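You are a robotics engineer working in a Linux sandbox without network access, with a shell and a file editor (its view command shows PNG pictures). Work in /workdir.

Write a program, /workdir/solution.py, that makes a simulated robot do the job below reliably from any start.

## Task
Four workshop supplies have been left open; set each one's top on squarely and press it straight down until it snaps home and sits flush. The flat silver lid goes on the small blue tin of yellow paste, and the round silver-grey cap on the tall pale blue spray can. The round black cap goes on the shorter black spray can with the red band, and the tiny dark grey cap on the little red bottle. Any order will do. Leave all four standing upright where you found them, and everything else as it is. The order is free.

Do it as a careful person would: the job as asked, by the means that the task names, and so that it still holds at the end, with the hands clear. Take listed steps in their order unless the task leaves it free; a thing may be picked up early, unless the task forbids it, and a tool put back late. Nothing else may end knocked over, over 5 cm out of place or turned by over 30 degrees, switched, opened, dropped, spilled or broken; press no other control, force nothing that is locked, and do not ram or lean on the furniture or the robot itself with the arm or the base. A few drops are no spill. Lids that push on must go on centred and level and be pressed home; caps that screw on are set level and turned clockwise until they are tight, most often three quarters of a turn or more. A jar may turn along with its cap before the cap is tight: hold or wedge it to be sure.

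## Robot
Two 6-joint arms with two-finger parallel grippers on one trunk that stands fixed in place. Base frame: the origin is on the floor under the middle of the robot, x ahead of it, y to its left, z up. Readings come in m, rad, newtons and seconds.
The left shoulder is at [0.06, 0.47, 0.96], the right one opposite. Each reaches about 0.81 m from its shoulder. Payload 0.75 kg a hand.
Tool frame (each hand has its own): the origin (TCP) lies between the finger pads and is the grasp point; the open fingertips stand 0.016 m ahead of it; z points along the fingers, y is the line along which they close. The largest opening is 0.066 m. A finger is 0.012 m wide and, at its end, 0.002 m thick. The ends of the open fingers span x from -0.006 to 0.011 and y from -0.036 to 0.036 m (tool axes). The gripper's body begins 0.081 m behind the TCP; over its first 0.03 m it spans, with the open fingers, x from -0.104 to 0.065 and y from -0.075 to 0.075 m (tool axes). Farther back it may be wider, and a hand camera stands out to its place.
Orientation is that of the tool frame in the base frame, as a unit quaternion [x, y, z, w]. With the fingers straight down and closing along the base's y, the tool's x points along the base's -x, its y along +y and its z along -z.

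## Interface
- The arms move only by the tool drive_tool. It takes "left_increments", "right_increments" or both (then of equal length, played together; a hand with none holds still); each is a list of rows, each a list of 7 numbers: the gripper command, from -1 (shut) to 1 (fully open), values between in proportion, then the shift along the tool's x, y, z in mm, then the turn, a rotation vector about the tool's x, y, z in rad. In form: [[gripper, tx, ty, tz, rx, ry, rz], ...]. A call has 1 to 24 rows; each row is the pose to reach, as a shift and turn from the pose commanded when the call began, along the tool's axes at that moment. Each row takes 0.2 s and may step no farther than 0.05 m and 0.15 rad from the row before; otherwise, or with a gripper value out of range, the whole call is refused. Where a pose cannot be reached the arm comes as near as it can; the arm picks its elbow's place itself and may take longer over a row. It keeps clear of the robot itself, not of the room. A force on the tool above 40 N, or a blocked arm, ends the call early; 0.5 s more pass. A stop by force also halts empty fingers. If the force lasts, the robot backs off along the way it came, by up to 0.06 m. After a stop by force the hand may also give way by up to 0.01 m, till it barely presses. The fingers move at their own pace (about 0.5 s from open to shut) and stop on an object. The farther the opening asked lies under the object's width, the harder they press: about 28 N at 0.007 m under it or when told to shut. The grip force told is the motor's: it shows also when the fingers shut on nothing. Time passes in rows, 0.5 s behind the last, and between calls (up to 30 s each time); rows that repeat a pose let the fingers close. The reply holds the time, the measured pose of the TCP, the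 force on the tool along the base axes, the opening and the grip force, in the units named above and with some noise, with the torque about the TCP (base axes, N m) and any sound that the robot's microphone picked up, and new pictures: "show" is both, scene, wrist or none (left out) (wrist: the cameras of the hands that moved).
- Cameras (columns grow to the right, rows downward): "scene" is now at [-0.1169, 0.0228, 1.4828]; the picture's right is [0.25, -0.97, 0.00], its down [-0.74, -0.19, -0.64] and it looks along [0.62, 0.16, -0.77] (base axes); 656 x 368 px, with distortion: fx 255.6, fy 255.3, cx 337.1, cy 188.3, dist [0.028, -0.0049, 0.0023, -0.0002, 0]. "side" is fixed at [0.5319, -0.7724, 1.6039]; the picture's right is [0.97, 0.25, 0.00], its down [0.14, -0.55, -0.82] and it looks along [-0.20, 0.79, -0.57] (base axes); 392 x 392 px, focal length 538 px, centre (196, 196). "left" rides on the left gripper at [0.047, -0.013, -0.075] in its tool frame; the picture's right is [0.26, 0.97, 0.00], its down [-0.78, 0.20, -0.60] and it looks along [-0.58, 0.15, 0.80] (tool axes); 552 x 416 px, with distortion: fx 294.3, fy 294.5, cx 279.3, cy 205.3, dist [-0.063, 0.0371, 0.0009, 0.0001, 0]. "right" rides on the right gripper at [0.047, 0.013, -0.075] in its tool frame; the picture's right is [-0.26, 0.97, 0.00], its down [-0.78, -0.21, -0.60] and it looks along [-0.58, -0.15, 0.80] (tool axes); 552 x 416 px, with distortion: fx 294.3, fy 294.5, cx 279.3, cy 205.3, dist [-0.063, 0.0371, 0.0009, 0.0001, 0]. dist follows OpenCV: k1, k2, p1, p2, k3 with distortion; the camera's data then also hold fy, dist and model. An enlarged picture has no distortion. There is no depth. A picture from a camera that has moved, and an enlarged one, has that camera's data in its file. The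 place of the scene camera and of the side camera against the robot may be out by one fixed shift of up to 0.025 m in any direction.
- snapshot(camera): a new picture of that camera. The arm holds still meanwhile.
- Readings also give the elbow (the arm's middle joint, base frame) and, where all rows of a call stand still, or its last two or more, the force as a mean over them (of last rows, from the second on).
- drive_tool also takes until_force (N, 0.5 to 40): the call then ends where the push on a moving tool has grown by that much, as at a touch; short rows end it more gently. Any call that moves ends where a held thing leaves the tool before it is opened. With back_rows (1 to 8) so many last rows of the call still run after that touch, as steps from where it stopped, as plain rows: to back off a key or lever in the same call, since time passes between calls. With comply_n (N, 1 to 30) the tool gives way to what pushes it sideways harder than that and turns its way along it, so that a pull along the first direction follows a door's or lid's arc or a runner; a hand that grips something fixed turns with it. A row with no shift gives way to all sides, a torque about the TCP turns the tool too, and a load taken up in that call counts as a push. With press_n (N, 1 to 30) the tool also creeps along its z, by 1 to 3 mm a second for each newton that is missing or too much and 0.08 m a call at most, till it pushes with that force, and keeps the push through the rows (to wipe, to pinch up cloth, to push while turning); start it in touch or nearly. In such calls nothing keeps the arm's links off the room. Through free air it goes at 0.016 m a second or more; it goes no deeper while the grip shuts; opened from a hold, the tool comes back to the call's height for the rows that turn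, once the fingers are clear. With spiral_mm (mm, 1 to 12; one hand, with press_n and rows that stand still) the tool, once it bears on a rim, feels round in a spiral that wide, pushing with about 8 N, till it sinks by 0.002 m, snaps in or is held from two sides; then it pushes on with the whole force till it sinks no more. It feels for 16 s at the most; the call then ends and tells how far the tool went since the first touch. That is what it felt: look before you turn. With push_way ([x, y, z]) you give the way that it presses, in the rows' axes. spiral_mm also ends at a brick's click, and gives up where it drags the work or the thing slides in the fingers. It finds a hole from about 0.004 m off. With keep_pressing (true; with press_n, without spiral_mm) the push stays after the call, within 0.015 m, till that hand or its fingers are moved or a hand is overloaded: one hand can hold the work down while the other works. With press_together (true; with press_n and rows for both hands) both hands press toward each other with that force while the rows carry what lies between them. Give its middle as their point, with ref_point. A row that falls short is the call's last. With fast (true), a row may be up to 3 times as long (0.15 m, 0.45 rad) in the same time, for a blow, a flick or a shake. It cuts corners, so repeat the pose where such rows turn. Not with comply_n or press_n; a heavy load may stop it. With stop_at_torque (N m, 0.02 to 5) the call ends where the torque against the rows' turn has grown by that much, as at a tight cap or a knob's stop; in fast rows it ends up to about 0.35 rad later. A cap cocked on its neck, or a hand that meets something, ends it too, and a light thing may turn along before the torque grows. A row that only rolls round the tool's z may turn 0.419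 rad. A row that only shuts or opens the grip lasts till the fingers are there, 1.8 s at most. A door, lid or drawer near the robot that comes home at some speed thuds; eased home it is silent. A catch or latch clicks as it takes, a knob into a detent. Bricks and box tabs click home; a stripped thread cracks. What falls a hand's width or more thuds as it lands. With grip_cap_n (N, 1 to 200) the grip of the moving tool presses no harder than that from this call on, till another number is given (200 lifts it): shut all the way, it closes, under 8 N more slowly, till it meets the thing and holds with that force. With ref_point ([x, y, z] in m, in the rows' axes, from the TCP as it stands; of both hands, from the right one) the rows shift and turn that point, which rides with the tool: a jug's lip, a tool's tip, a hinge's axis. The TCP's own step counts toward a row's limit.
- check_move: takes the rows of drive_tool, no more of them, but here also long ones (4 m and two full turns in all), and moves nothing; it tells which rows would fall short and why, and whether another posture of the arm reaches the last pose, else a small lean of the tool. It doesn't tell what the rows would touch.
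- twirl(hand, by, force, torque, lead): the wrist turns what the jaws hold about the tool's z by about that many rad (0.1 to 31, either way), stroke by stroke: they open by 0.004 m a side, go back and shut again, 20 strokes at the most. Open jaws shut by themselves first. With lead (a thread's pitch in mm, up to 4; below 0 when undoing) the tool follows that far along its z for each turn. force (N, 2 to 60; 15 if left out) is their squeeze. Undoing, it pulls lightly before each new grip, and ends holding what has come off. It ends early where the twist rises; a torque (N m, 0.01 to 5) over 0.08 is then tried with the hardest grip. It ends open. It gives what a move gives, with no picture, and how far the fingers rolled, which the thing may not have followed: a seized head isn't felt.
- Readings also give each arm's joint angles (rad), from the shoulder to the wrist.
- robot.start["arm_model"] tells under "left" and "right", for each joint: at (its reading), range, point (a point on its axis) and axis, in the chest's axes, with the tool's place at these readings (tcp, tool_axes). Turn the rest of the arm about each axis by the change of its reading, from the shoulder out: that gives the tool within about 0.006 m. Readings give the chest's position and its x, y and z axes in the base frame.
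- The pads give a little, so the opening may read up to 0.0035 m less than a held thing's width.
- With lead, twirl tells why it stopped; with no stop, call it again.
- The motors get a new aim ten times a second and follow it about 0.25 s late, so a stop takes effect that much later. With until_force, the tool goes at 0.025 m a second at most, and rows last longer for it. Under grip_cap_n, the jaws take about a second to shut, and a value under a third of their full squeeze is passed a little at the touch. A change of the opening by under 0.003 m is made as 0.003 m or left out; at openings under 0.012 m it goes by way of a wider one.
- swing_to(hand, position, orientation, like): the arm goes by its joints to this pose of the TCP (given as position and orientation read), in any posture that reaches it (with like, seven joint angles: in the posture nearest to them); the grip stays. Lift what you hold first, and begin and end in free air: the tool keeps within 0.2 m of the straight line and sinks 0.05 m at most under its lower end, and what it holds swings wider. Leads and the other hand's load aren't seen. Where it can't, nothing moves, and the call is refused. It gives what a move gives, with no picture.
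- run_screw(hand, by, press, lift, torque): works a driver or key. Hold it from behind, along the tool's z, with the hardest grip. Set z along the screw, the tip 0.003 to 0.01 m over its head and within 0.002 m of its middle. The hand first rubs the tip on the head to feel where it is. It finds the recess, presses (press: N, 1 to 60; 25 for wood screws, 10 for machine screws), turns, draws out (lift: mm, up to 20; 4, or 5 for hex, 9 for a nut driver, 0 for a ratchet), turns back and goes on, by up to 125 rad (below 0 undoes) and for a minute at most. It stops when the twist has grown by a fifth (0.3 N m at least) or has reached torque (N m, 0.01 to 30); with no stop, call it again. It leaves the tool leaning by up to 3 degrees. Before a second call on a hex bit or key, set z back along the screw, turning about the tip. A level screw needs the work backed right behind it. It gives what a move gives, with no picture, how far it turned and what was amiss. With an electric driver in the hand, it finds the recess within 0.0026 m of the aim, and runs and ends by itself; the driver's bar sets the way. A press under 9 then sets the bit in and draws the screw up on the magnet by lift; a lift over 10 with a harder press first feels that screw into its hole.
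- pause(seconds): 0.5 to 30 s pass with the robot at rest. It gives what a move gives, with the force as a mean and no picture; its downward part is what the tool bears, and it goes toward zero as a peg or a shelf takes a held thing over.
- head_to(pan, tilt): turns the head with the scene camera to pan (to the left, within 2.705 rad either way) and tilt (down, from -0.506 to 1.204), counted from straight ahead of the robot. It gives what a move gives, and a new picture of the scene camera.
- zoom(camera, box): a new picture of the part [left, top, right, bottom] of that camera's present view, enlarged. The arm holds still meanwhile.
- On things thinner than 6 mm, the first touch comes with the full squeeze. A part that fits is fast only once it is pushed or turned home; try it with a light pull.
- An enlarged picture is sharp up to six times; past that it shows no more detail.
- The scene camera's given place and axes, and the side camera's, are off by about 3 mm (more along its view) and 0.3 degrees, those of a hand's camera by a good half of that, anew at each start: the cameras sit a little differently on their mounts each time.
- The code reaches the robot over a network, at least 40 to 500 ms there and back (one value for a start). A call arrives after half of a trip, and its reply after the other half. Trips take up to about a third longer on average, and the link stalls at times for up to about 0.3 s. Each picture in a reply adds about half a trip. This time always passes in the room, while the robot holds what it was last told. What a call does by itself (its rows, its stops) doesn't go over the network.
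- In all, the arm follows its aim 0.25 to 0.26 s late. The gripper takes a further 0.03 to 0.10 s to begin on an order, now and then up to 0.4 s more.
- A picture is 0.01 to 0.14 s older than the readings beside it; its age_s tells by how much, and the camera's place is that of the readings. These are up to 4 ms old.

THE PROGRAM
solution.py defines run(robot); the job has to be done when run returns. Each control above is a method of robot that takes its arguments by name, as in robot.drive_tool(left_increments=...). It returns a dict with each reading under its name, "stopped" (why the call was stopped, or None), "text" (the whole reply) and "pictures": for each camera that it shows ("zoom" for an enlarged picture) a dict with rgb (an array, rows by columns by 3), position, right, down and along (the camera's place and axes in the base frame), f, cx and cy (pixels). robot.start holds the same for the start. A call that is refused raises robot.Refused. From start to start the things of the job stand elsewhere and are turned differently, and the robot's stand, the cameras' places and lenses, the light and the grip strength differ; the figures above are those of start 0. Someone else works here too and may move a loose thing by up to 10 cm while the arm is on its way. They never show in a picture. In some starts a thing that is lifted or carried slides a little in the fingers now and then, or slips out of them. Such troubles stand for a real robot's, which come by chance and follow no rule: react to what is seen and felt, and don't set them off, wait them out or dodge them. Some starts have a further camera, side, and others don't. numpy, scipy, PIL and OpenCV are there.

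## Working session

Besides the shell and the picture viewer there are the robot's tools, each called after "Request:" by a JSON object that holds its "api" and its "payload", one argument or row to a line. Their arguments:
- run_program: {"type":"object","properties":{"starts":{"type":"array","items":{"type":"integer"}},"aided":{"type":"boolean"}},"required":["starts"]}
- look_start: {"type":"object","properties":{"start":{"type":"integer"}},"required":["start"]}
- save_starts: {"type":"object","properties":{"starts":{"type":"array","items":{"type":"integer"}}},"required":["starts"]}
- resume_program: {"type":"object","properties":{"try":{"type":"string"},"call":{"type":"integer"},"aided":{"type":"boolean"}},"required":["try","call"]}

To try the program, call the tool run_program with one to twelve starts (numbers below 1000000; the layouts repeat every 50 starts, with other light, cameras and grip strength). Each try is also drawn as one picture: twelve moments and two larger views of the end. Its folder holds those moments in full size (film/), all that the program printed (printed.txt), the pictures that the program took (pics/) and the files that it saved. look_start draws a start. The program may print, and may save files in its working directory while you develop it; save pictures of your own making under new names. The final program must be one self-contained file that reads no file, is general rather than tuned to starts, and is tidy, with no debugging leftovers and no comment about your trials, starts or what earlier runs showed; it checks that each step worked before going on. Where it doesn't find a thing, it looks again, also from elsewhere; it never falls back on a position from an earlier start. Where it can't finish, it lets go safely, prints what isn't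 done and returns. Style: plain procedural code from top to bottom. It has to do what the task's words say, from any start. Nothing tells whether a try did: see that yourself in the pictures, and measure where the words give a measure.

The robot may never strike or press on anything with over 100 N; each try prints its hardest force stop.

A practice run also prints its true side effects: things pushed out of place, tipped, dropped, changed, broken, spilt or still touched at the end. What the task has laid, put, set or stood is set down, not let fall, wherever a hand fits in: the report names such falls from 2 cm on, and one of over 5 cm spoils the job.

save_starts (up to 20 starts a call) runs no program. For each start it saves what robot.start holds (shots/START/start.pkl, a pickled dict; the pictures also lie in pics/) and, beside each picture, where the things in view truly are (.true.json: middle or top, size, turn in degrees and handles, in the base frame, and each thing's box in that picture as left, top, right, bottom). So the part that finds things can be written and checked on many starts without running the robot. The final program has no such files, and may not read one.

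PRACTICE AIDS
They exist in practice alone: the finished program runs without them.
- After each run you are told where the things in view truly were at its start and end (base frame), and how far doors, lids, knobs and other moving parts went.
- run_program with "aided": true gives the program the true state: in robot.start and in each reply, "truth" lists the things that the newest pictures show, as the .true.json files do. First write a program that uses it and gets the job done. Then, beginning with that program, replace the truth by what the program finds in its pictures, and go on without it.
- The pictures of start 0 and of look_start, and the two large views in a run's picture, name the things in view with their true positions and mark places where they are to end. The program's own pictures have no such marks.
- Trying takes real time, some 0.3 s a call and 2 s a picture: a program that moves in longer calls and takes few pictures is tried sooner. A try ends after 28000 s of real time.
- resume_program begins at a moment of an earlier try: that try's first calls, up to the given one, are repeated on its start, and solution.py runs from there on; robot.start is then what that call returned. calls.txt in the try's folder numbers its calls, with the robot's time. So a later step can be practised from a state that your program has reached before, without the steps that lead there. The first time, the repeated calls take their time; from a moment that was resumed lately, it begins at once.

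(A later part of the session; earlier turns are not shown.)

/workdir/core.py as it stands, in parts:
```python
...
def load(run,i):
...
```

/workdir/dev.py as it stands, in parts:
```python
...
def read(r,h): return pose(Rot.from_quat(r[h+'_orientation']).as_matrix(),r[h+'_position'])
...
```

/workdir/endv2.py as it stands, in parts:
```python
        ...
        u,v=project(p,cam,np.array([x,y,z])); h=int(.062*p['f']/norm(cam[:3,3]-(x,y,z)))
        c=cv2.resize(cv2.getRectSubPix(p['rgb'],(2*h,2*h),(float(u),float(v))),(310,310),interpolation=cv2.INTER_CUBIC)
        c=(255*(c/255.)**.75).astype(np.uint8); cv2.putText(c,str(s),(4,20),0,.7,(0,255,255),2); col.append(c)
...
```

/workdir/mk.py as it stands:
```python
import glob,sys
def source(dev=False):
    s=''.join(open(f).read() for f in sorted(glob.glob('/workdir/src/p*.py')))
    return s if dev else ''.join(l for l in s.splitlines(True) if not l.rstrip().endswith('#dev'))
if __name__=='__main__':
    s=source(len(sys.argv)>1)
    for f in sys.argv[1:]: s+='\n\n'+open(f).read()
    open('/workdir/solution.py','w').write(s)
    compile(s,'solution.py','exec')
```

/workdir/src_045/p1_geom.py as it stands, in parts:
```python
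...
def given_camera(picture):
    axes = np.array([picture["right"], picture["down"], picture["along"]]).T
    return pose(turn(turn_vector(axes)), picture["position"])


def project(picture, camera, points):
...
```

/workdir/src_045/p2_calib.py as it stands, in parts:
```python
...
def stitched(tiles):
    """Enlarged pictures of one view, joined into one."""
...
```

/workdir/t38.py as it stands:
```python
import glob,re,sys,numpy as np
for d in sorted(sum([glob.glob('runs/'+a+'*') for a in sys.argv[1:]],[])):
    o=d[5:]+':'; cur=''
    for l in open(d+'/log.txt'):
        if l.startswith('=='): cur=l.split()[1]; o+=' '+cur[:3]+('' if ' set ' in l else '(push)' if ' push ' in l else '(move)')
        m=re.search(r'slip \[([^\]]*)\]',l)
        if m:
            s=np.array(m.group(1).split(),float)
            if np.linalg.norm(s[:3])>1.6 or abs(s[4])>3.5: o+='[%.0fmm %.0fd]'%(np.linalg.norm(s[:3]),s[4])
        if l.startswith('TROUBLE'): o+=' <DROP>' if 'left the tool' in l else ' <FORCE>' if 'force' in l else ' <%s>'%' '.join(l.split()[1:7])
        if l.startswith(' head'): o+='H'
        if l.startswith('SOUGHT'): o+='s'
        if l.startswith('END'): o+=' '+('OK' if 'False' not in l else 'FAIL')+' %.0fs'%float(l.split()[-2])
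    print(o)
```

Request:
{"api": "run_program", "payload": {
  "starts": [47,40,46],
  "aided": true
}}

```text
start 47: the program ran to its end; ended at 678 s after 488 calls; force stops 0; side effects: none; picture: runs/046_start47/film.png
truly, at the start (base frame, m): flux tin middle [0.489, -0.225, 0.908], turned -44.0 degrees; zinc spray can middle [0.604, -0.025, 0.988], turned 91.0 degrees; glue activator can middle [0.58, 0.078, 0.972], turned -125.0 degrees; threadlock bottle middle [0.557, 0.244, 0.925], turned 130.0 degrees; glue activator can cap middle [0.419, 0.03, 0.919], turned -90.0 degrees; threadlock cap middle [0.419, 0.14, 0.907], turned -90.0 degrees; glue activator can button middle [0.58, 0.078, 1.053], slid to -0.0 (shut 0.0, open 0.003); zinc spray can cap middle [0.419, -0.09, 0.919], turned -90.0 degrees; zinc spray can button middle [0.604, -0.025, 1.086], slid to -0.0 (shut 0.0, open 0.003); flux tin lid middle [0.419, -0.21, 0.902], turned -90.0 degrees
truly, at the end (base frame, m): flux tin middle [0.489, -0.226, 0.908], turned -45.0 degrees; zinc spray can middle [0.604, -0.025, 0.988], turned 91.0 degrees; glue activator can middle [0.581, 0.078, 0.972], turned -125.0 degrees; threadlock bottle middle [0.558, 0.243, 0.925], turned 130.0 degrees; flux tin lid middle [0.489, -0.226, 0.92], turned -45.0 degrees; threadlock cap middle [0.558, 0.243, 0.947], turned -76.0 degrees
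truly, parts that move: glue activator can button slides from 0 (shut) to 3 (open) mm: -0 at the start, -0 to -0 on the way, -0 at the end; zinc spray can button slides from 0 (shut) to 3 (open) mm: -0 at the start, -0 to -0 on the way, -0 at the end; desk fan vanes turns from 0 (shut) to 180 (open) degrees: 0 at the start, 0 to 0 on the way, 0 at the end; desk fan speed dial turns from 0 (shut) to 120 (open) degrees: 0 at the start, 0 to 0 on the way, 0 at the end; kitchen scale tare button slides from 0 (shut) to 2 (open) mm: -0 at the start, -0 to -0 on the way, -0 at the end; top side bench drawer slides from 0 (shut) to 420 (open) mm: -0 at the start, -0 to -0 on the way, -0 at the end; middle side bench drawer slides from 0 (shut) to 420 (open) mm: 0 at the start, 0 to 0 on the way, 0 at the end
The lid is fast on the tin.
The tiny cap is fast on the bottle.
The black cap is fast on the black can.
The silver cap is fast on the blue can.

start 40: the program ran to its end; ended at 571 s after 452 calls; force stops 0; side effects: none; picture: runs/046_start40/film.png
truly, at the start (base frame, m): flux tin middle [0.526, -0.327, 0.908], turned 75.0 degrees; zinc spray can middle [0.67, -0.121, 0.988], turned 121.0 degrees; glue activator can middle [0.57, 0.045, 0.972], turned 82.0 degrees; threadlock bottle middle [0.559, 0.198, 0.925], turned 120.0 degrees; zinc spray can cap middle [0.45, -0.125, 0.919], turned -90.0 degrees; threadlock cap middle [0.45, 0.105, 0.907], turned -90.0 degrees; glue activator can button middle [0.57, 0.045, 1.053], slid to -0.0 (shut 0.0, open 0.003); glue activator can cap middle [0.45, -0.005, 0.919], turned -90.0 degrees; flux tin lid middle [0.45, -0.245, 0.902], turned -90.0 degrees; zinc spray can button middle [0.67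, -0.121, 1.086], slid to -0.0 (shut 0.0, open 0.003)
truly, at the end (base frame, m): flux tin middle [0.525, -0.327, 0.908], turned 75.0 degrees; zinc spray can middle [0.671, -0.121, 0.988], turned 121.0 degrees; glue activator can middle [0.571, 0.044, 0.972], turned 82.0 degrees; threadlock bottle middle [0.559, 0.198, 0.925], turned 119.0 degrees; flux tin lid middle [0.525, -0.327, 0.92], turned -105.0 degrees
truly, parts that move: glue activator can button slides from 0 (shut) to 3 (open) mm: -0 at the start, -0 to -0 on the way, -0 at the end; zinc spray can button slides from 0 (shut) to 3 (open) mm: -0 at the start, -0 to -0 on the way, -0 at the end; desk fan vanes turns from 0 (shut) to 180 (open) degrees: 0 at the start, 0 to 0 on the way, 0 at the end; kitchen scale tare button slides from 0 (shut) to 2 (open) mm: -0 at the start, -0 to -0 on the way, -0 at the end; top side bench drawer slides from 0 (shut) to 420 (open) mm: -0 at the start, -0 to -0 on the way, -0 at the end; middle side bench drawer slides from 0 (shut) to 420 (open) mm: 0 at the start, 0 to 0 on the way, 0 at the end; desk fan speed dial turns from 0 (shut) to 120 (open) degrees: 0 at the start, 0 to 0 on the way, 0 at the end; spray bottle trigger turns from 0 (shut) to 20 (open) degrees: -0 at the start, -0 to -0 on the way, -0 at the end
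The lid is fast on the tin.
The tiny cap is fast on the bottle.
The black cap is fast on the black can.
The silver cap is fast on the blue can.

start 46: the program ran to its end; ended at 541 s after 445 calls; force stops 0; side effects: none; picture: runs/046_start46/film.png
truly, at the start (base frame, m): flux tin middle [0.54, -0.157, 0.908], turned 86.0 degrees; zinc spray can middle [0.565, 0.013, 0.988], turned -165.0 degrees; glue activator can middle [0.556, 0.215, 0.972], turned -128.0 degrees; threadlock bottle middle [0.42, 0.414, 0.925], turned 159.0 degrees; glue activator can button middle [0.556, 0.215, 1.053], slid to -0.0 (shut 0.0, open 0.003); threadlock cap middle [0.4, 0.277, 0.907], turned -90.0 degrees; glue activator can cap middle [0.4, 0.167, 0.919], turned -90.0 degrees; zinc spray can cap middle [0.4, 0.047, 0.919], turned -90.0 degrees; zinc spray can button middle [0.565, 0.013, 1.086], slid to -0.0 (shut 0.0, open 0.003); aluminium block middle [0.66, -0.44, 0.915], turned -90.0 degrees
truly, at the end (base frame, m): flux tin middle [0.54, -0.157, 0.908], turned 87.0 degrees; zinc spray can middle [0.566, 0.013, 0.988], turned -165.0 degrees; glue activator can middle [0.558, 0.215, 0.972], turned -128.0 degrees; threadlock bottle middle [0.421, 0.414, 0.925], turned 159.0 degrees; threadlock cap middle [0.421, 0.414, 0.947], turned -70.0 degrees; glue activator can cap middle [0.558, 0.215, 1.058], turned -144.0 degrees; glue activator can button middle [0.558, 0.215, 1.053], slid to -0.0 (shut 0.0, open 0.003)
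truly, parts that move: glue activator can button slides from 0 (shut) to 3 (open) mm: -0 at the start, -0 to -0 on the way, -0 at the end; zinc spray can button slides from 0 (shut) to 3 (open) mm: -0 at the start, -0 to -0 on the way, -0 at the end; desk fan vanes turns from 0 (shut) to 180 (open) degrees: 0 at the start, 0 to 0 on the way, 0 at the end; desk fan speed dial turns from 0 (shut) to 120 (open) degrees: 0 at the start, 0 to 0 on the way, 0 at the end; kitchen scale tare button slides from 0 (shut) to 2 (open) mm: -0 at the start, -0 to -0 on the way, -0 at the end; top side bench drawer slides from 0 (shut) to 420 (open) mm: -0 at the start, -0 to -0 on the way, -0 at the end; middle side bench drawer slides from 0 (shut) to 420 (open) mm: 0 at the start, 0 to 0 on the way, 0 at the end; spray bottle trigger turns from 0 (shut) to 20 (open) degrees: -0 at the start, -0 to -0 on the way, -0 at the end
The lid is fast on the tin.
The tiny cap is fast on the bottle.
The black cap is fast on the black can.
The silver cap is fast on the blue can.
```

```bash
cd /workdir && cp final_045.py solution.py; python t38.py 046; grep -h "^==\|^ end" runs/046*/log.txt | cut -c1-170
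```

```text
046_start40: lid tin bla silH OK 570s
046_start46: lid tin blaH silH OK 541s
046_start47: lid tin blaH sil[6mm 1d] OK 675s
== lid set r  0 p 21 r  0 h  90 c 0.2 t 71
 end 10 True lid:[ 525 -327  920] t0 y-105.0 tin:[ 525 -327  908] t0 y75.0
== tiny cap set l  0 p 33 r  0 h -45 c 0.4 t 168
 end 21 True tiny cap:[559 198 947] t0 y-83.0 bottle:[559 198 925] t0 y119.0
== black cap set l  0 p 57 r  0 h -75 c 1.8 t 297
 end 32 True black cap:[ 571   44 1058] t0 y-56.0 black can:[571  44 972] t0 y82.0
== silver cap set r  0 p 63 r  0 h -15 c 6.0 t 439
 end 43 True silver ca:[ 671 -121 1091] t0 y-47.0 blue can:[ 671 -121  988] t0 y121.0
== lid set r  0 p 36 r  0 h  90 c 1.0 t 64
 end 10 True lid:[ 540 -157  920] t0 y-94.0 tin:[ 540 -157  908] t0 y87.0
== tiny cap set l  0 p 15 r  0 h -30 c 0.0 t 195
 end 21 True tiny cap:[421 414 947] t0 y-70.0 bottle:[421 414 925] t0 y159.0
== black cap set l  0 p 48 r  0 h  30 c 0.4 t 290
 end 32 True black cap:[ 558  215 1058] t0 y-144.0 black can:[558 215 972] t0 y-128.0
== silver cap set l  0 p 60 r  0 h  -0 c 3.3 t 405
 end 43 True silver ca:[ 566   13 1091] t0 y-134.0 blue can:[566  13 988] t0 y-165.0
== lid set r-12 p 24 r  0 h -89 c 4.0 t 73
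 end 10 True lid:[ 489 -226  920] t0 y-45.0 tin:[ 489 -226  908] t0 y-45.0
== tiny cap set l  0 p 30 r  0 h -40 c 0.2 t 211
 end 21 True tiny cap:[558 243 947] t0 y-76.0 bottle:[558 243 925] t0 y130.0
== black cap set l  0 p 57 r  0 h  -5 c 1.2 t 354
 end 32 True black cap:[ 581   78 1058] t0 y-117.0 black can:[581  78 972] t0 y-125.0
== silver cap set r  0 p 66 r  0 h -10 c 6.7 t 517
 end 43 True silver ca:[ 604  -25 1091] t0 y-39.0 blue can:[604 -25 988] t0 y91.0
```

```bash
cd /workdir && python mk.py && cmp solution.py final_045.py && echo final; ls runs | sed 's/.*start//' | sort -nu | tr '\n' ' '; ls shots | sort -n | tr '\n' ' '
```

```text
final
0 1 2 3 4 5 6 7 8 9 10 11 17 18 19 20 22 23 24 28 30 31 32 33 34 35 36 37 38 39 40 41 42 43 44 45 46 47 48 49 54 55 61 65 70 72 73 74 101 102 103 107 112 113 114 116 118 119 121 125 126 127 128 129 155 157 159 163 164 167 168 170 172 174 175 178 200 201 202 203 204 205 206 207 208 209 210 211 212 213 214 215 216 217 219 221 223 226 227 229 252 255 257 259 261 267 268 270 272 274 275 278 305 320 0 1 2 3 4 5 6 7 8 9 10 11 12 13 14 15 16 17 18 19 20 21 22 23 24 25 26 27 28 29 
```

Request:
{"api": "run_program", "payload": {
  "starts": [547,524,540,543,531,509,502,515,528,536]
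}}

```text
start 547: the program ran to its end; ended at 574 s after 463 calls; force stops 1, the hardest at 40 N; side effects: none; picture: runs/047_start547/film.png
truly, at the start (base frame, m): flux tin middle [0.489, -0.225, 0.908], turned -44.0 degrees; zinc spray can middle [0.604, -0.025, 0.988], turned 91.0 degrees; glue activator can middle [0.58, 0.078, 0.972], turned -125.0 degrees; threadlock bottle middle [0.557, 0.244, 0.925], turned 130.0 degrees; zinc spray can cap middle [0.419, -0.09, 0.919], turned -90.0 degrees; threadlock cap middle [0.419, 0.14, 0.907], turned -90.0 degrees; glue activator can cap middle [0.419, 0.03, 0.919], turned -90.0 degrees; flux tin lid middle [0.419, -0.21, 0.902], turned -90.0 degrees; glue activator can button middle [0.58, 0.078, 1.053], slid to -0.0 (shut 0.0, open 0.003); zinc spray can button middle [0.604, -0.025, 1.086], slid to -0.0 (shut 0.0, open 0.003)
truly, at the end (base frame, m): flux tin middle [0.49, -0.225, 0.908], turned -44.0 degrees; zinc spray can middle [0.604, -0.025, 0.988], turned 91.0 degrees; glue activator can middle [0.58, 0.078, 0.972], turned -125.0 degrees; threadlock bottle middle [0.557, 0.244, 0.925], turned 129.0 degrees; flux tin lid middle [0.49, -0.225, 0.92], turned -44.0 degrees; threadlock cap middle [0.557, 0.244, 0.947], turned 168.0 degrees
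truly, parts that move: glue activator can button slides from 0 (shut) to 3 (open) mm: -0 at the start, -0 to -0 on the way, -0 at the end; zinc spray can button slides from 0 (shut) to 3 (open) mm: -0 at the start, -0 to -0 on the way, -0 at the end; desk fan vanes turns from 0 (shut) to 180 (open) degrees: 0 at the start, 0 to 0 on the way, 0 at the end; desk fan speed dial turns from 0 (shut) to 120 (open) degrees: 0 at the start, 0 to 0 on the way, 0 at the end; kitchen scale tare button slides from 0 (shut) to 2 (open) mm: -0 at the start, -0 to -0 on the way, -0 at the end; top side bench drawer slides from 0 (shut) to 420 (open) mm: -0 at the start, -0 to -0 on the way, -0 at the end; middle side bench drawer slides from 0 (shut) to 420 (open) mm: 0 at the start, 0 to 0 on the way, 0 at the end
Trouble: the right arm was stopped: stopped in row 3 (right hand): the force on the tool passed its limit at 40 N (the readings are from after the stop); the commanded pose is now the measured one
The lid is fast on the tin.
The tiny cap is fast on the bottle.
The black cap is fast on the black can.
The silver cap is fast on the blue can.

start 524: the program ran to its end; ended at 575 s after 479 calls; force stops 0; side effects: none; picture: runs/047_start524/film.png
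truly, at the start (base frame, m): flux tin middle [0.511, -0.221, 0.908], turned 15.0 degrees; zinc spray can middle [0.607, -0.004, 0.988], turned -88.0 degrees; glue activator can middle [0.587, 0.088, 0.972], turned -14.0 degrees; threadlock bottle middle [0.71, 0.318, 0.925], turned -68.0 degrees; glue activator can button middle [0.587, 0.088, 1.053], slid to -0.0 (shut 0.0, open 0.003); glue activator can cap middle [0.509, 0.13, 0.919], turned -90.0 degrees; threadlock cap middle [0.509, 0.24, 0.907], turned -90.0 degrees; zinc spray can button middle [0.607, -0.004, 1.086], slid to -0.0 (shut 0.0, open 0.003); zinc spray can cap middle [0.509, 0.01, 0.919], turned -90.0 degrees
truly, at the end (base frame, m): flux tin middle [0.512, -0.221, 0.908], turned 15.0 degrees; zinc spray can middle [0.607, -0.004, 0.988], turned -88.0 degrees; glue activator can middle [0.587, 0.088, 0.972], turned -14.0 degrees; threadlock bottle middle [0.709, 0.318, 0.925], turned -64.0 degrees; flux tin lid middle [0.512, -0.221, 0.92], turned -165.0 degrees
truly, parts that move: glue activator can button slides from 0 (shut) to 3 (open) mm: -0 at the start, -0 to -0 on the way, -0 at the end; zinc spray can button slides from 0 (shut) to 3 (open) mm: -0 at the start, -0 to -0 on the way, -0 at the end; kitchen scale tare button slides from 0 (shut) to 2 (open) mm: -0 at the start, -0 to -0 on the way, -0 at the end; top side bench drawer slides from 0 (shut) to 420 (open) mm: -0 at the start, -0 to -0 on the way, -0 at the end; middle side bench drawer slides from 0 (shut) to 420 (open) mm: 0 at the start, 0 to 0 on the way, 0 at the end; desk fan speed dial turns from 0 (shut) to 120 (open) degrees: 0 at the start, 0 to 0 on the way, 0 at the end; spray bottle trigger turns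 from 0 (shut) to 20 (open) degrees: -0 at the start, -0 to -0 on the way, -0 at the end
The lid is fast on the tin.
The tiny cap is fast on the bottle.
The black cap is fast on the black can.
The silver cap is fast on the blue can.

start 540: the program ran to its end; ended at 654 s after 448 calls; force stops 0; side effects: none; picture: runs/047_start540/film.png
truly, at the start (base frame, m): flux tin middle [0.526, -0.327, 0.908], turned 75.0 degrees; zinc spray can middle [0.67, -0.121, 0.988], turned 121.0 degrees; glue activator can middle [0.57, 0.045, 0.972], turned 82.0 degrees; threadlock bottle middle [0.559, 0.198, 0.925], turned 120.0 degrees; zinc spray can cap middle [0.45, -0.125, 0.919], turned -90.0 degrees; threadlock cap middle [0.45, 0.105, 0.907], turned -90.0 degrees; glue activator can cap middle [0.45, -0.005, 0.919], turned -90.0 degrees; glue activator can button middle [0.57, 0.045, 1.053], slid to -0.0 (shut 0.0, open 0.003); flux tin lid middle [0.45, -0.245, 0.902], turned -90.0 degrees; zinc spray can button middle [0.67, -0.121, 1.086], slid to -0.0 (shut 0.0, open 0.003)
truly, at the end (base frame, m): flux tin middle [0.526, -0.327, 0.908], turned 75.0 degrees; zinc spray can middle [0.67, -0.121, 0.988], turned 121.0 degrees; glue activator can middle [0.57, 0.045, 0.972], turned 82.0 degrees; threadlock bottle middle [0.557, 0.198, 0.925], turned 120.0 degrees; flux tin lid middle [0.526, -0.327, 0.92], turned -105.0 degrees
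truly, parts that move: glue activator can button slides from 0 (shut) to 3 (open) mm: -0 at the start, -0 to -0 on the way, -0 at the end; zinc spray can button slides from 0 (shut) to 3 (open) mm: -0 at the start, -0 to -0 on the way, -0 at the end; desk fan vanes turns from 0 (shut) to 180 (open) degrees: 0 at the start, 0 to 0 on the way, 0 at the end; kitchen scale tare button slides from 0 (shut) to 2 (open) mm: -0 at the start, -0 to -0 on the way, -0 at the end; top side bench drawer slides from 0 (shut) to 420 (open) mm: -0 at the start, -0 to -0 on the way, -0 at the end; middle side bench drawer slides from 0 (shut) to 420 (open) mm: 0 at the start, 0 to 0 on the way, 0 at the end; desk fan speed dial turns from 0 (shut) to 120 (open) degrees: 0 at the start, 0 to 0 on the way, 0 at the end; spray bottle trigger turns from 0 (shut) to 20 (open) degrees: -0 at the start, -0 to -0 on the way, -0 at the end
The lid is fast on the tin.
The tiny cap is fast on the bottle.
The black cap is fast on the black can.
The silver cap is fast on the blue can.

start 543: the program ran to its end; ended at 590 s after 454 calls; force stops 0; side effects: none; picture: runs/047_start543/film.png
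truly, at the start (base frame, m): flux tin middle [0.622, -0.209, 0.908], turned -148.0 degrees; zinc spray can middle [0.551, 0.053, 0.988], turned 107.0 degrees; glue activator can middle [0.596, 0.181, 0.972], turned -12.0 degrees; threadlock bottle middle [0.554, 0.281, 0.925], turned 37.0 degrees; threadlock cap middle [0.45, 0.229, 0.907], turned -90.0 degrees; glue activator can cap middle [0.45, 0.119, 0.919], turned -90.0 degrees; zinc spray can button middle [0.551, 0.053, 1.086], slid to -0.0 (shut 0.0, open 0.003); glue activator can button middle [0.596, 0.181, 1.053], slid to -0.0 (shut 0.0, open 0.003); zinc spray can cap middle [0.45, -0.001, 0.919], turned -90.0 degrees
truly, at the end (base frame, m): flux tin middle [0.623, -0.209, 0.908], turned -148.0 degrees; zinc spray can middle [0.551, 0.053, 0.988], turned 106.0 degrees; glue activator can middle [0.597, 0.181, 0.972], turned -12.0 degrees; threadlock bottle middle [0.554, 0.281, 0.925], turned 37.0 degrees; threadlock cap middle [0.554, 0.281, 0.947], turned -78.0 degrees; glue activator can cap middle [0.597, 0.181, 1.058], turned -159.0 degrees
truly, parts that move: zinc spray can button slides from 0 (shut) to 3 (open) mm: -0 at the start, -0 to -0 on the way, -0 at the end; glue activator can button slides from 0 (shut) to 3 (open) mm: -0 at the start, -0 to -0 on the way, -0 at the end; desk fan vanes turns from 0 (shut) to 180 (open) degrees: 0 at the start, 0 to 0 on the way, 0 at the end; desk fan speed dial turns from 0 (shut) to 120 (open) degrees: 0 at the start, 0 to 0 on the way, 0 at the end; kitchen scale tare button slides from 0 (shut) to 2 (open) mm: -0 at the start, -0 to -0 on the way, -0 at the end; top side bench drawer slides from 0 (shut) to 420 (open) mm: -0 at the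 start, -0 to -0 on the way, -0 at the end; middle side bench drawer slides from 0 (shut) to 420 (open) mm: 0 at the start, 0 to 0 on the way, 0 at the end; spray bottle trigger turns from 0 (shut) to 20 (open) degrees: -0 at the start, -0 to -0 on the way, -0 at the end
The lid is fast on the tin.
The tiny cap is fast on the bottle.
The black cap is fast on the black can.
The silver cap is fast on the blue can.

start 531: the program ran to its end; ended at 726 s after 479 calls; force stops 0; side effects: none; picture: runs/047_start531/film.png
truly, at the start (base frame, m): flux tin middle [0.42, -0.107, 0.908], turned 95.0 degrees; zinc spray can middle [0.532, 0.122, 0.988], turned 51.0 degrees; glue activator can middle [0.523, 0.327, 0.972], turned -17.0 degrees; threadlock bottle middle [0.587, 0.359, 0.925], turned -82.0 degrees; glue activator can button middle [0.523, 0.327, 1.053], slid to -0.0 (shut 0.0, open 0.003); glue activator can cap middle [0.4, 0.257, 0.919], turned -90.0 degrees; threadlock cap middle [0.4, 0.367, 0.907], turned -90.0 degrees; zinc spray can button middle [0.532, 0.122, 1.086], slid to -0.0 (shut 0.0, open 0.003); zinc spray can cap middle [0.4, 0.137, 0.919], turned -90.0 degrees; flux tin lid middle [0.4, 0.017, 0.902], turned -90.0 degrees; aluminium block middle [0.66, -0.44, 0.915], turned -90.0 degrees
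truly, at the end (base frame, m): flux tin middle [0.42, -0.107, 0.908], turned 95.0 degrees; zinc spray can middle [0.532, 0.122, 0.988], turned 51.0 degrees; glue activator can middle [0.524, 0.327, 0.972], turned -17.0 degrees; threadlock bottle middle [0.586, 0.359, 0.925], turned -82.0 degrees; glue activator can cap middle [0.524, 0.327, 1.058], turned 139.0 degrees; glue activator can button middle [0.524, 0.327, 1.053], slid to -0.0 (shut 0.0, open 0.003); threadlock cap middle [0.586, 0.359, 0.947], turned -59.0 degrees; zinc spray can cap middle [0.532, 0.122, 1.091], turned -159.0 degrees; zinc spray can button middle [0.532, 0.122, 1.086], slid to -0.0 (shut 0.0, open 0.003)
truly, parts that move: glue activator can button slides from 0 (shut) to 3 (open) mm: -0 at the start, -0 to -0 on the way, -0 at the end; zinc spray can button slides from 0 (shut) to 3 (open) mm: -0 at the start, -0 to -0 on the way, -0 at the end; desk fan vanes turns from 0 (shut) to 180 (open) degrees: 0 at the start, 0 to 0 on the way, 0 at the end; desk fan speed dial turns from 0 (shut) to 120 (open) degrees: 0 at the start, 0 to 0 on the way, 0 at the end; kitchen scale tare button slides from 0 (shut) to 2 (open) mm: -0 at the start, -0 to -0 on the way, -0 at the end; top side bench drawer slides from 0 (shut) to 420 (open) mm: -0 at the start, -0 to -0 on the way, -0 at the end; middle side bench drawer slides from 0 (shut) to 420 (open) mm: 0 at the start, 0 to 0 on the way, 0 at the end
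The lid is fast on the tin.
The tiny cap is fast on the bottle.
The black cap is fast on the black can.
The silver cap is fast on the blue can.

start 509: the program ran to its end; ended at 762 s after 501 calls; force stops 2, the hardest at 40 N; side effects: none; picture: runs/047_start509/film.png
truly, at the start (base frame, m): flux tin middle [0.578, -0.098, 0.908], turned 58.0 degrees; zinc spray can middle [0.508, -0.218, 0.988], turned -132.0 degrees; glue activator can middle [0.478, 0.059, 0.972], turned -5.0 degrees; threadlock bottle middle [0.436, 0.134, 0.925], turned -66.0 degrees; zinc spray can button middle [0.508, -0.218, 1.086], slid to -0.0 (shut 0.0, open 0.003); zinc spray can cap middle [0.4, -0.071, 0.919], turned -90.0 degrees; glue activator can button middle [0.478, 0.059, 1.053], slid to -0.0 (shut 0.0, open 0.003); flux tin lid middle [0.4, -0.191, 0.902], turned -90.0 degrees; glue activator can cap middle [0.4, 0.049, 0.919], turned -90.0 degrees; threadlock cap middle [0.4, 0.159, 0.907], turned -90.0 degrees; guide rail middle [0.63, 0.5, 0.907], turned -90.0 degrees
truly, at the end (base frame, m): flux tin middle [0.578, -0.098, 0.908], turned 58.0 degrees; zinc spray can middle [0.508, -0.218, 0.988], turned -132.0 degrees; glue activator can middle [0.478, 0.059, 0.972], turned -5.0 degrees; threadlock bottle middle [0.436, 0.134, 0.925], turned -66.0 degrees; zinc spray can cap middle [0.508, -0.218, 1.091], turned -67.0 degrees; zinc spray can button middle [0.508, -0.218, 1.086], slid to -0.0 (shut 0.0, open 0.003); threadlock cap middle [0.436, 0.134, 0.947], turned -87.0 degrees
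truly, parts that move: zinc spray can button slides from 0 (shut) to 3 (open) mm: -0 at the start, -0 to -0 on the way, -0 at the end; glue activator can button slides from 0 (shut) to 3 (open) mm: -0 at the start, -0 to -0 on the way, -0 at the end; desk fan vanes turns from 0 (shut) to 180 (open) degrees: 0 at the start, 0 to 0 on the way, 0 at the end; desk fan speed dial turns from 0 (shut) to 120 (open) degrees: 0 at the start, 0 to 0 on the way, 0 at the end; kitchen scale tare button slides from 0 (shut) to 2 (open) mm: -0 at the start, -0 to -0 on the way, -0 at the end; top side bench drawer slides from 0 (shut) to 420 (open) mm: -0 at the start, -0 to -0 on the way, -0 at the end; middle side bench drawer slides from 0 (shut) to 420 (open) mm: 0 at the start, 0 to 0 on the way, 0 at the end
Trouble: the right arm was stopped: stopped in row 5 (right hand): the force on the tool passed its limit at 40 N (the readings are from after the stop); the commanded pose is now the measured one
Trouble: the right arm was stopped: stopped in row 3 (right hand): the force on the tool passed its limit at 40 N (the readings are from after the stop); the commanded pose is now the measured one
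The lid is fast on the tin.
The tiny cap is fast on the bottle.
The black cap is fast on the black can.
The silver cap is fast on the blue can.

start 502: the program ran to its end; ended at 714 s after 451 calls; force stops 0; side effects: none; picture: runs/047_start502/film.png
truly, at the start (base frame, m): flux tin middle [0.437, -0.04, 0.908], turned 19.0 degrees; zinc spray can middle [0.573, 0.191, 0.988], turned -134.0 degrees; glue activator can middle [0.587, 0.371, 0.972], turned 81.0 degrees; threadlock bottle middle [0.588, 0.303, 0.925], turned 66.0 degrees; glue activator can cap middle [0.447, 0.28, 0.919], turned -90.0 degrees; zinc spray can button middle [0.573, 0.191, 1.086], slid to -0.0 (shut 0.0, open 0.003); threadlock cap middle [0.447, 0.39, 0.907], turned -90.0 degrees; glue activator can button middle [0.587, 0.371, 1.053], slid to -0.0 (shut 0.0, open 0.003); zinc spray can cap middle [0.447, 0.16, 0.919], turned -90.0 degrees; cable scrap middle [0.622, -0.529, 0.904], turned -50.0 degrees; flux tin lid middle [0.447, 0.04, 0.902], turned -90.0 degrees
truly, at the end (base frame, m): flux tin middle [0.417, -0.124, 0.908], turned 15.0 degrees; zinc spray can middle [0.573, 0.191, 0.988], turned -134.0 degrees; glue activator can middle [0.588, 0.371, 0.972], turned 82.0 degrees; threadlock bottle middle [0.586, 0.303, 0.925], turned 67.0 degrees; glue activator can cap middle [0.588, 0.371, 1.058], turned -69.0 degrees; glue activator can button middle [0.588, 0.371, 1.053], slid to -0.0 (shut 0.0, open 0.003); zinc spray can cap middle [0.573, 0.191, 1.091], turned -169.0 degrees; zinc spray can button middle [0.573, 0.191, 1.086], slid to -0.0 (shut 0.0, open 0.003); threadlock cap middle [0.586, 0.303, 0.947], turned 44.0 degrees
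truly, parts that move: zinc spray can button slides from 0 (shut) to 3 (open) mm: -0 at the start, -0 to -0 on the way, -0 at the end; glue activator can button slides from 0 (shut) to 3 (open) mm: -0 at the start, -0 to -0 on the way, -0 at the end; kitchen scale tare button slides from 0 (shut) to 2 (open) mm: -0 at the start, -0 to -0 on the way, -0 at the end; top side bench drawer slides from 0 (shut) to 420 (open) mm: 0 at the start, 0 to 0 on the way, 0 at the end; middle side bench drawer slides from 0 (shut) to 420 (open) mm: 0 at the start, 0 to 0 on the way, 0 at the end; desk fan speed dial turns from 0 (shut) to 120 (open) degrees: 0 at the start, 0 to 0 on the way, 0 at the end; spray bottle trigger turns from 0 (shut) to 20 (open) degrees: -0 at the start, -0 to -0 on the way, -0 at the end
The lid is fast on the tin.
The tiny cap is fast on the bottle.
The black cap is fast on the black can.
The silver cap is fast on the blue can.

start 515: the program ran to its end; ended at 788 s after 576 calls; force stops 0; side effects: none; picture: runs/047_start515/film.png
truly, at the start (base frame, m): flux tin middle [0.372, -0.147, 0.908], turned 82.0 degrees; zinc spray can middle [0.561, 0.005, 0.988], turned -104.0 degrees; glue activator can middle [0.472, 0.263, 0.972], turned -99.0 degrees; threadlock bottle middle [0.615, 0.319, 0.925], turned 135.0 degrees; glue activator can button middle [0.472, 0.263, 1.053], slid to -0.0 (shut 0.0, open 0.003); glue activator can cap middle [0.4, 0.164, 0.919], turned -90.0 degrees; threadlock cap middle [0.4, 0.274, 0.907], turned -90.0 degrees; zinc spray can cap middle [0.4, 0.044, 0.919], turned -90.0 degrees; zinc spray can button middle [0.561, 0.005, 1.086], slid to -0.0 (shut 0.0, open 0.003);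 flux tin lid middle [0.4, -0.076, 0.902], turned -90.0 degrees; aluminium block middle [0.66, -0.39, 0.915], turned -90.0 degrees
truly, at the end (base frame, m): flux tin middle [0.423, -0.232, 0.908], turned 82.0 degrees; zinc spray can middle [0.561, 0.005, 0.988], turned -105.0 degrees; glue activator can middle [0.473, 0.263, 0.972], turned -100.0 degrees; threadlock bottle middle [0.615, 0.319, 0.925], turned 136.0 degrees; glue activator can cap middle [0.473, 0.263, 1.058], turned -178.0 degrees; glue activator can button middle [0.473, 0.263, 1.053], slid to -0.0 (shut 0.0, open 0.003); flux tin lid middle [0.423, -0.232, 0.92], turned 82.0 degrees; threadlock cap middle [0.615, 0.319, 0.947], turned -41.0 degrees
truly, parts that move: glue activator can button slides from 0 (shut) to 3 (open) mm: -0 at the start, -0 to -0 on the way, -0 at the end; zinc spray can button slides from 0 (shut) to 3 (open) mm: -0 at the start, -0 to -0 on the way, -0 at the end; desk fan vanes turns from 0 (shut) to 180 (open) degrees: 0 at the start, 0 to 0 on the way, 0 at the end; desk fan speed dial turns from 0 (shut) to 120 (open) degrees: 0 at the start, 0 to 0 on the way, 0 at the end; kitchen scale tare button slides from 0 (shut) to 2 (open) mm: -0 at the start, -0 to -0 on the way, -0 at the end; top side bench drawer slides from 0 (shut) to 420 (open) mm: -0 at the start, -0 to -0 on the way, -0 at the end; middle side bench drawer slides from 0 (shut) to 420 (open) mm: 0 at the start, 0 to 0 on the way, 0 at the end; spray bottle trigger turns from 0 (shut) to 20 (open) degrees: -0 at the start, -0 to -0 on the way, -0 at the end
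Trouble: the right arm was stopped: stopped in row 12 (right hand): the held thing left the tool; the commanded pose is now the measured one
The lid is fast on the tin.
The tiny cap is fast on the bottle.
The black cap is fast on the black can.
The silver cap is fast on the blue can.

start 528: the program ran to its end; ended at 607 s after 440 calls; force stops 0; side effects: none; picture: runs/047_start528/film.png
truly, at the start (base frame, m): flux tin middle [0.513, -0.26, 0.908], turned 132.0 degrees; zinc spray can middle [0.668, -0.167, 0.988], turned -30.0 degrees; glue activator can middle [0.526, 0.095, 0.972], turned -167.0 degrees; threadlock bottle middle [0.446, 0.093, 0.925], turned 173.0 degrees; zinc spray can cap middle [0.45, -0.101, 0.919], turned -90.0 degrees; flux tin lid middle [0.45, -0.221, 0.902], turned -90.0 degrees; glue activator can cap middle [0.45, 0.019, 0.919], turned -90.0 degrees; glue activator can button middle [0.526, 0.095, 1.053], slid to -0.0 (shut 0.0, open 0.003); threadlock cap middle [0.45, 0.129, 0.907], turned -90.0 degrees; zinc spray can button middle [0.668, -0.167, 1.086], slid to -0.0 (shut 0.0, open 0.003)
truly, at the end (base frame, m): flux tin middle [0.514, -0.26, 0.908], turned 132.0 degrees; zinc spray can middle [0.669, -0.167, 0.988], turned -30.0 degrees; glue activator can middle [0.527, 0.095, 0.972], turned -167.0 degrees; threadlock bottle middle [0.446, 0.092, 0.925], turned 173.0 degrees; flux tin lid middle [0.514, -0.26, 0.92], turned -48.0 degrees
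truly, parts that move: glue activator can button slides from 0 (shut) to 3 (open) mm: -0 at the start, -0 to -0 on the way, -0 at the end; zinc spray can button slides from 0 (shut) to 3 (open) mm: -0 at the start, -0 to -0 on the way, -0 at the end; desk fan vanes turns from 0 (shut) to 180 (open) degrees: 0 at the start, 0 to 0 on the way, 0 at the end; kitchen scale tare button slides from 0 (shut) to 2 (open) mm: -0 at the start, -0 to -0 on the way, -0 at the end; top side bench drawer slides from 0 (shut) to 420 (open) mm: -0 at the start, -0 to -0 on the way, -0 at the end; middle side bench drawer slides from 0 (shut) to 420 (open) mm: 0 at the start, 0 to 0 on the way, 0 at the end; desk fan speed dial turns from 0 (shut) to 120 (open) degrees: 0 at the start, 0 to 0 on the way, 0 at the end
The lid is fast on the tin.
The tiny cap is fast on the bottle.
The black cap is fast on the black can.
The silver cap is fast on the blue can.

start 536: the program ran to its end; ended at 872 s after 509 calls; force stops 0; side effects: none; picture: runs/047_start536/film.png
truly, at the start (base frame, m): flux tin middle [0.514, -0.334, 0.908], turned -55.0 degrees; zinc spray can middle [0.508, -0.207, 0.988], turned 69.0 degrees; glue activator can middle [0.613, -0.159, 0.972], turned -179.0 degrees; threadlock bottle middle [0.453, 0.098, 0.925], turned 92.0 degrees; zinc spray can button middle [0.508, -0.207, 1.086], slid to -0.0 (shut 0.0, open 0.003); zinc spray can cap middle [0.4, -0.194, 0.919], turned -90.0 degrees; flux tin lid middle [0.4, -0.314, 0.902], turned -90.0 degrees; glue activator can cap middle [0.4, -0.074, 0.919], turned -90.0 degrees; glue activator can button middle [0.613, -0.159, 1.053], slid to -0.0 (shut 0.0, open 0.003); threadlock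 cap middle [0.4, 0.036, 0.907], turned -90.0 degrees
truly, at the end (base frame, m): flux tin middle [0.515, -0.335, 0.908], turned -55.0 degrees; zinc spray can middle [0.508, -0.208, 0.988], turned 69.0 degrees; glue activator can middle [0.613, -0.158, 0.972], turned -179.0 degrees; threadlock bottle middle [0.453, 0.101, 0.925], turned 93.0 degrees; zinc spray can cap middle [0.508, -0.208, 1.091], turned -100.0 degrees; zinc spray can button middle [0.508, -0.208, 1.086], slid to -0.0 (shut 0.0, open 0.003); flux tin lid middle [0.515, -0.335, 0.92], turned 125.0 degrees
truly, parts that move: zinc spray can button slides from 0 (shut) to 3 (open) mm: -0 at the start, -0 to -0 on the way, -0 at the end; glue activator can button slides from 0 (shut) to 3 (open) mm: -0 at the start, -0 to -0 on the way, -0 at the end; desk fan vanes turns from 0 (shut) to 180 (open) degrees: 0 at the start, 0 to 0 on the way, 0 at the end; desk fan speed dial turns from 0 (shut) to 120 (open) degrees: 0 at the start, 0 to 0 on the way, 0 at the end; kitchen scale tare button slides from 0 (shut) to 2 (open) mm: -0 at the start, -0 to -0 on the way, -0 at the end; top side bench drawer slides from 0 (shut) to 420 (open) mm: -0 at the start, -0 to -0 on the way, -0 at the end; middle side bench drawer slides from 0 (shut) to 420 (open) mm: 0 at the start, 0 to 0 on the way, 0 at the end
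Trouble: the right arm was stopped: stopped in row 22 (right hand): the held thing left the tool; the commanded pose is now the measured one
Trouble: the right arm was stopped: stopped in row 12 (right hand): the held thing left the tool; the commanded pose is now the measured one
The lid is fast on the tin.
The tiny cap is fast on the bottle.
The black cap is fast on the black can.
The silver cap is fast on the blue can.
```

```bash
cd /workdir && python - <<'E'
s=open('endv.py').read()
a=s.index('B={'); b=s.index('rows=[]')
s=s[:a]+"""B={547:[(.49,-.225),(.557,.244),(.58,.078),(.604,-.025)],524:[(.512,-.221),(.709,.318),(.587,.088),(.607,-.004)],540:[(.526,-.327),(.557,.198),(.57,.045),(.67,-.121)],543:[(.623,-.209),(.554,.281),(.597,.181),(.551,.053)],531:[(.42,-.107),(.586,.359),(.524,.327),(.532,.122)],
509:[(.578,-.098),(.436,.134),(.478,.059),(.508,-.218)],502:[(.417,-.124),(.586,.303),(.588,.371),(.573,.191)],515:[(.423,-.232),(.615,.319),(.473,.263),(.561,.005)],528:[(.514,-.26),(.446,.092),(.527,.095),(.669,-.167)],536:[(.515,-.335),(.453,.101),(.613,-.158),(.508,-.208)]}
"""+s[b:].replace('038_','047_').replace('(310,310)','(250,250)')
open('endv2.py','w').write(s)
E
python endv2.py; python - <<'E'
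for s in (509,502,515,536,547):
    L=[l.split() for l in open('/workdir/runs/047_start%d/calls.txt'%s)]
    out=[];prev=None
    for l in L:
        n=l[3][0]
        if prev and prev[0]==n: prev[3]+=1
        else: prev=[n,l[0],l[1],1]; out.append(prev)
    if s in (509,): print(s,' '.join('%s#%s@%.0fx%d'%(p[0],p[1],float(p[2]),p[3]) for p in out if p[0]!='z'))
E
```

```text
509 d#1@2x2 h#3@8x1 d#12@15x22 h#34@75x1 d#43@104x4 d#48@112x6 d#55@121x5 d#61@128x8 d#70@140x2 h#73@143x1 d#82@153x6 h#88@166x1 d#97@180x1 d#99@183x2 h#101@185x1 d#110@198x1 d#112@201x2 d#115@204x8 d#124@216x13 h#137@240x1 d#146@260x4 d#151@272x33 h#184@323x1 d#193@343x4 d#198@351x3 d#202@356x4 d#207@361x7 d#215@373x2 h#218@376x1 d#227@384x3 d#231@389x6 d#238@398x10 d#249@410x6 d#256@419x14 h#270@445x1 d#279@467x4 d#284@476x3 d#288@481x10 d#299@494x8 d#308@508x2 h#311@511x1 d#320@520x4 d#325@526x4 d#330@532x6 d#337@540x8 d#346@552x24 h#370@590x1 d#379@608x4 d#384@622x10 d#395@635x6 d#402@642x8 d#411@656x2 h#414@660x1 d#423@668x4 h#428@675x1 d#437@681x8 d#446@692x8 d#455@704x13 d#469@722x24 h#493@759x1
```

View /workdir/v/a.png

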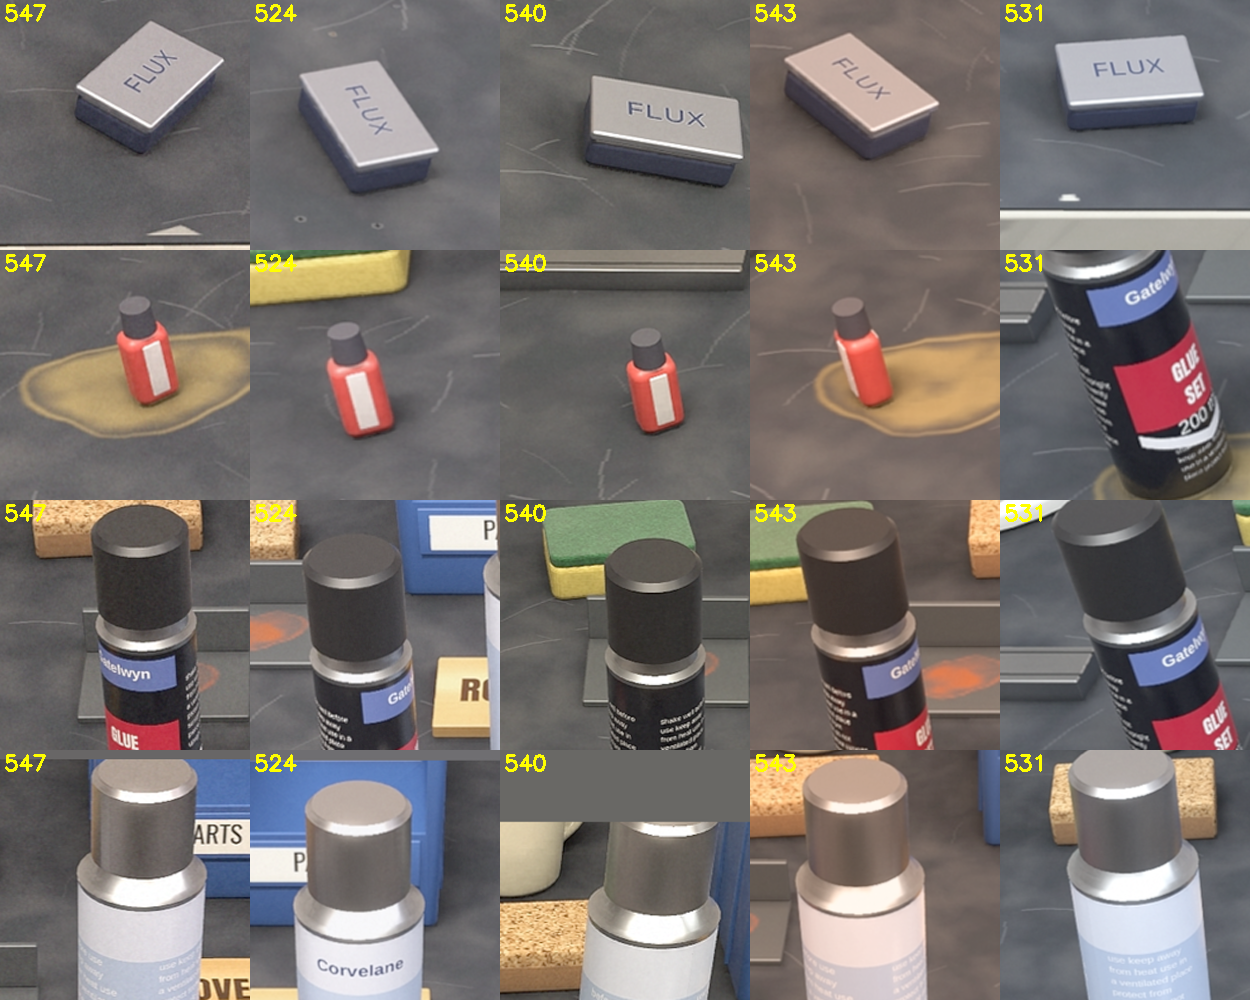

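View /workdir/v/b.png

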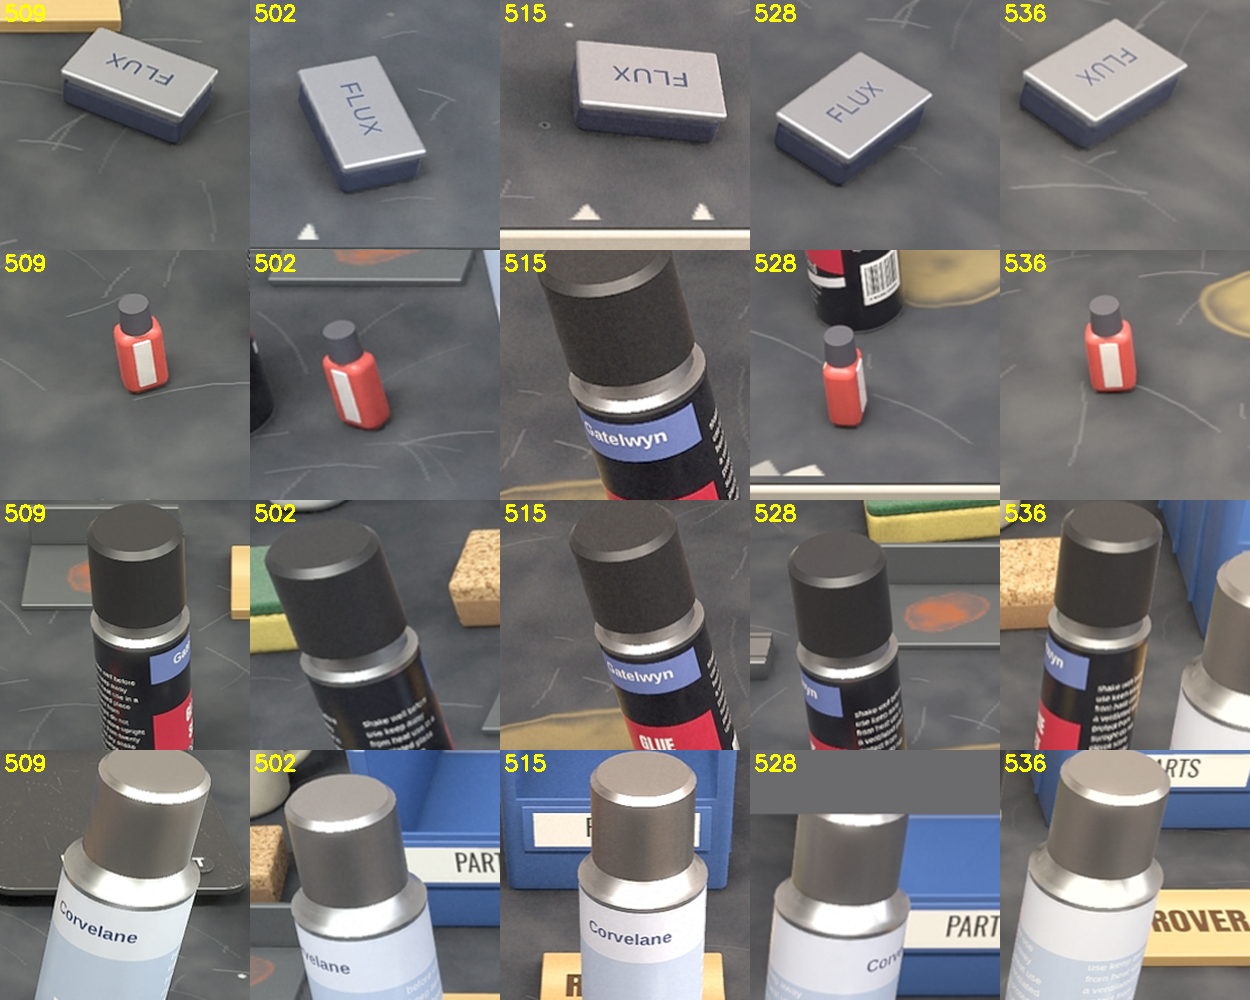

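```bash
cd /workdir && cat > t69.py <<'E'
import os
from core import *
rows=[]
for s,c,n in ((502,(.43,-.05,.93),5),(515,(.42,-.14,.93),5),(536,(.46,-.29,.93),5),(509,(.52,-.16,.98),5)):
    fs=sorted(glob.glob('runs/047_start%d/pics/*.png'%s),key=lambda f:int(os.path.basename(f).split('_')[0]))
    names=[os.path.basename(f)[:-4] for f in fs]; ims=[]
    for k,m in enumerate(names):
        if m.endswith('scene') and all(x.endswith('zoom') for x in names[k+1:k+9]) and k+8<len(names):
            p=stitched([dict(json.load(open(f[:-3]+'json')),rgb=cv2.imread(f)) for f in fs[k+1:k+9]]); u,v=project(p,given_camera(p),np.array(c))
            im=cv2.resize(cv2.getRectSubPix(p['rgb'],(640,500),(float(u),float(v))),(260,203),interpolation=cv2.INTER_AREA); im=(255*(im/255.)**.75).astype(np.uint8)
            cv2.putText(im,'%d %s'%(s,m[:3]),(4,16),0,.55,(0,255,255),2); ims.append(im)
    rows.append(np.hstack(ims[1:7]))
cv2.imwrite('v/a.png',np.vstack(rows))
E
python t69.py
```

```text
(no output)
```

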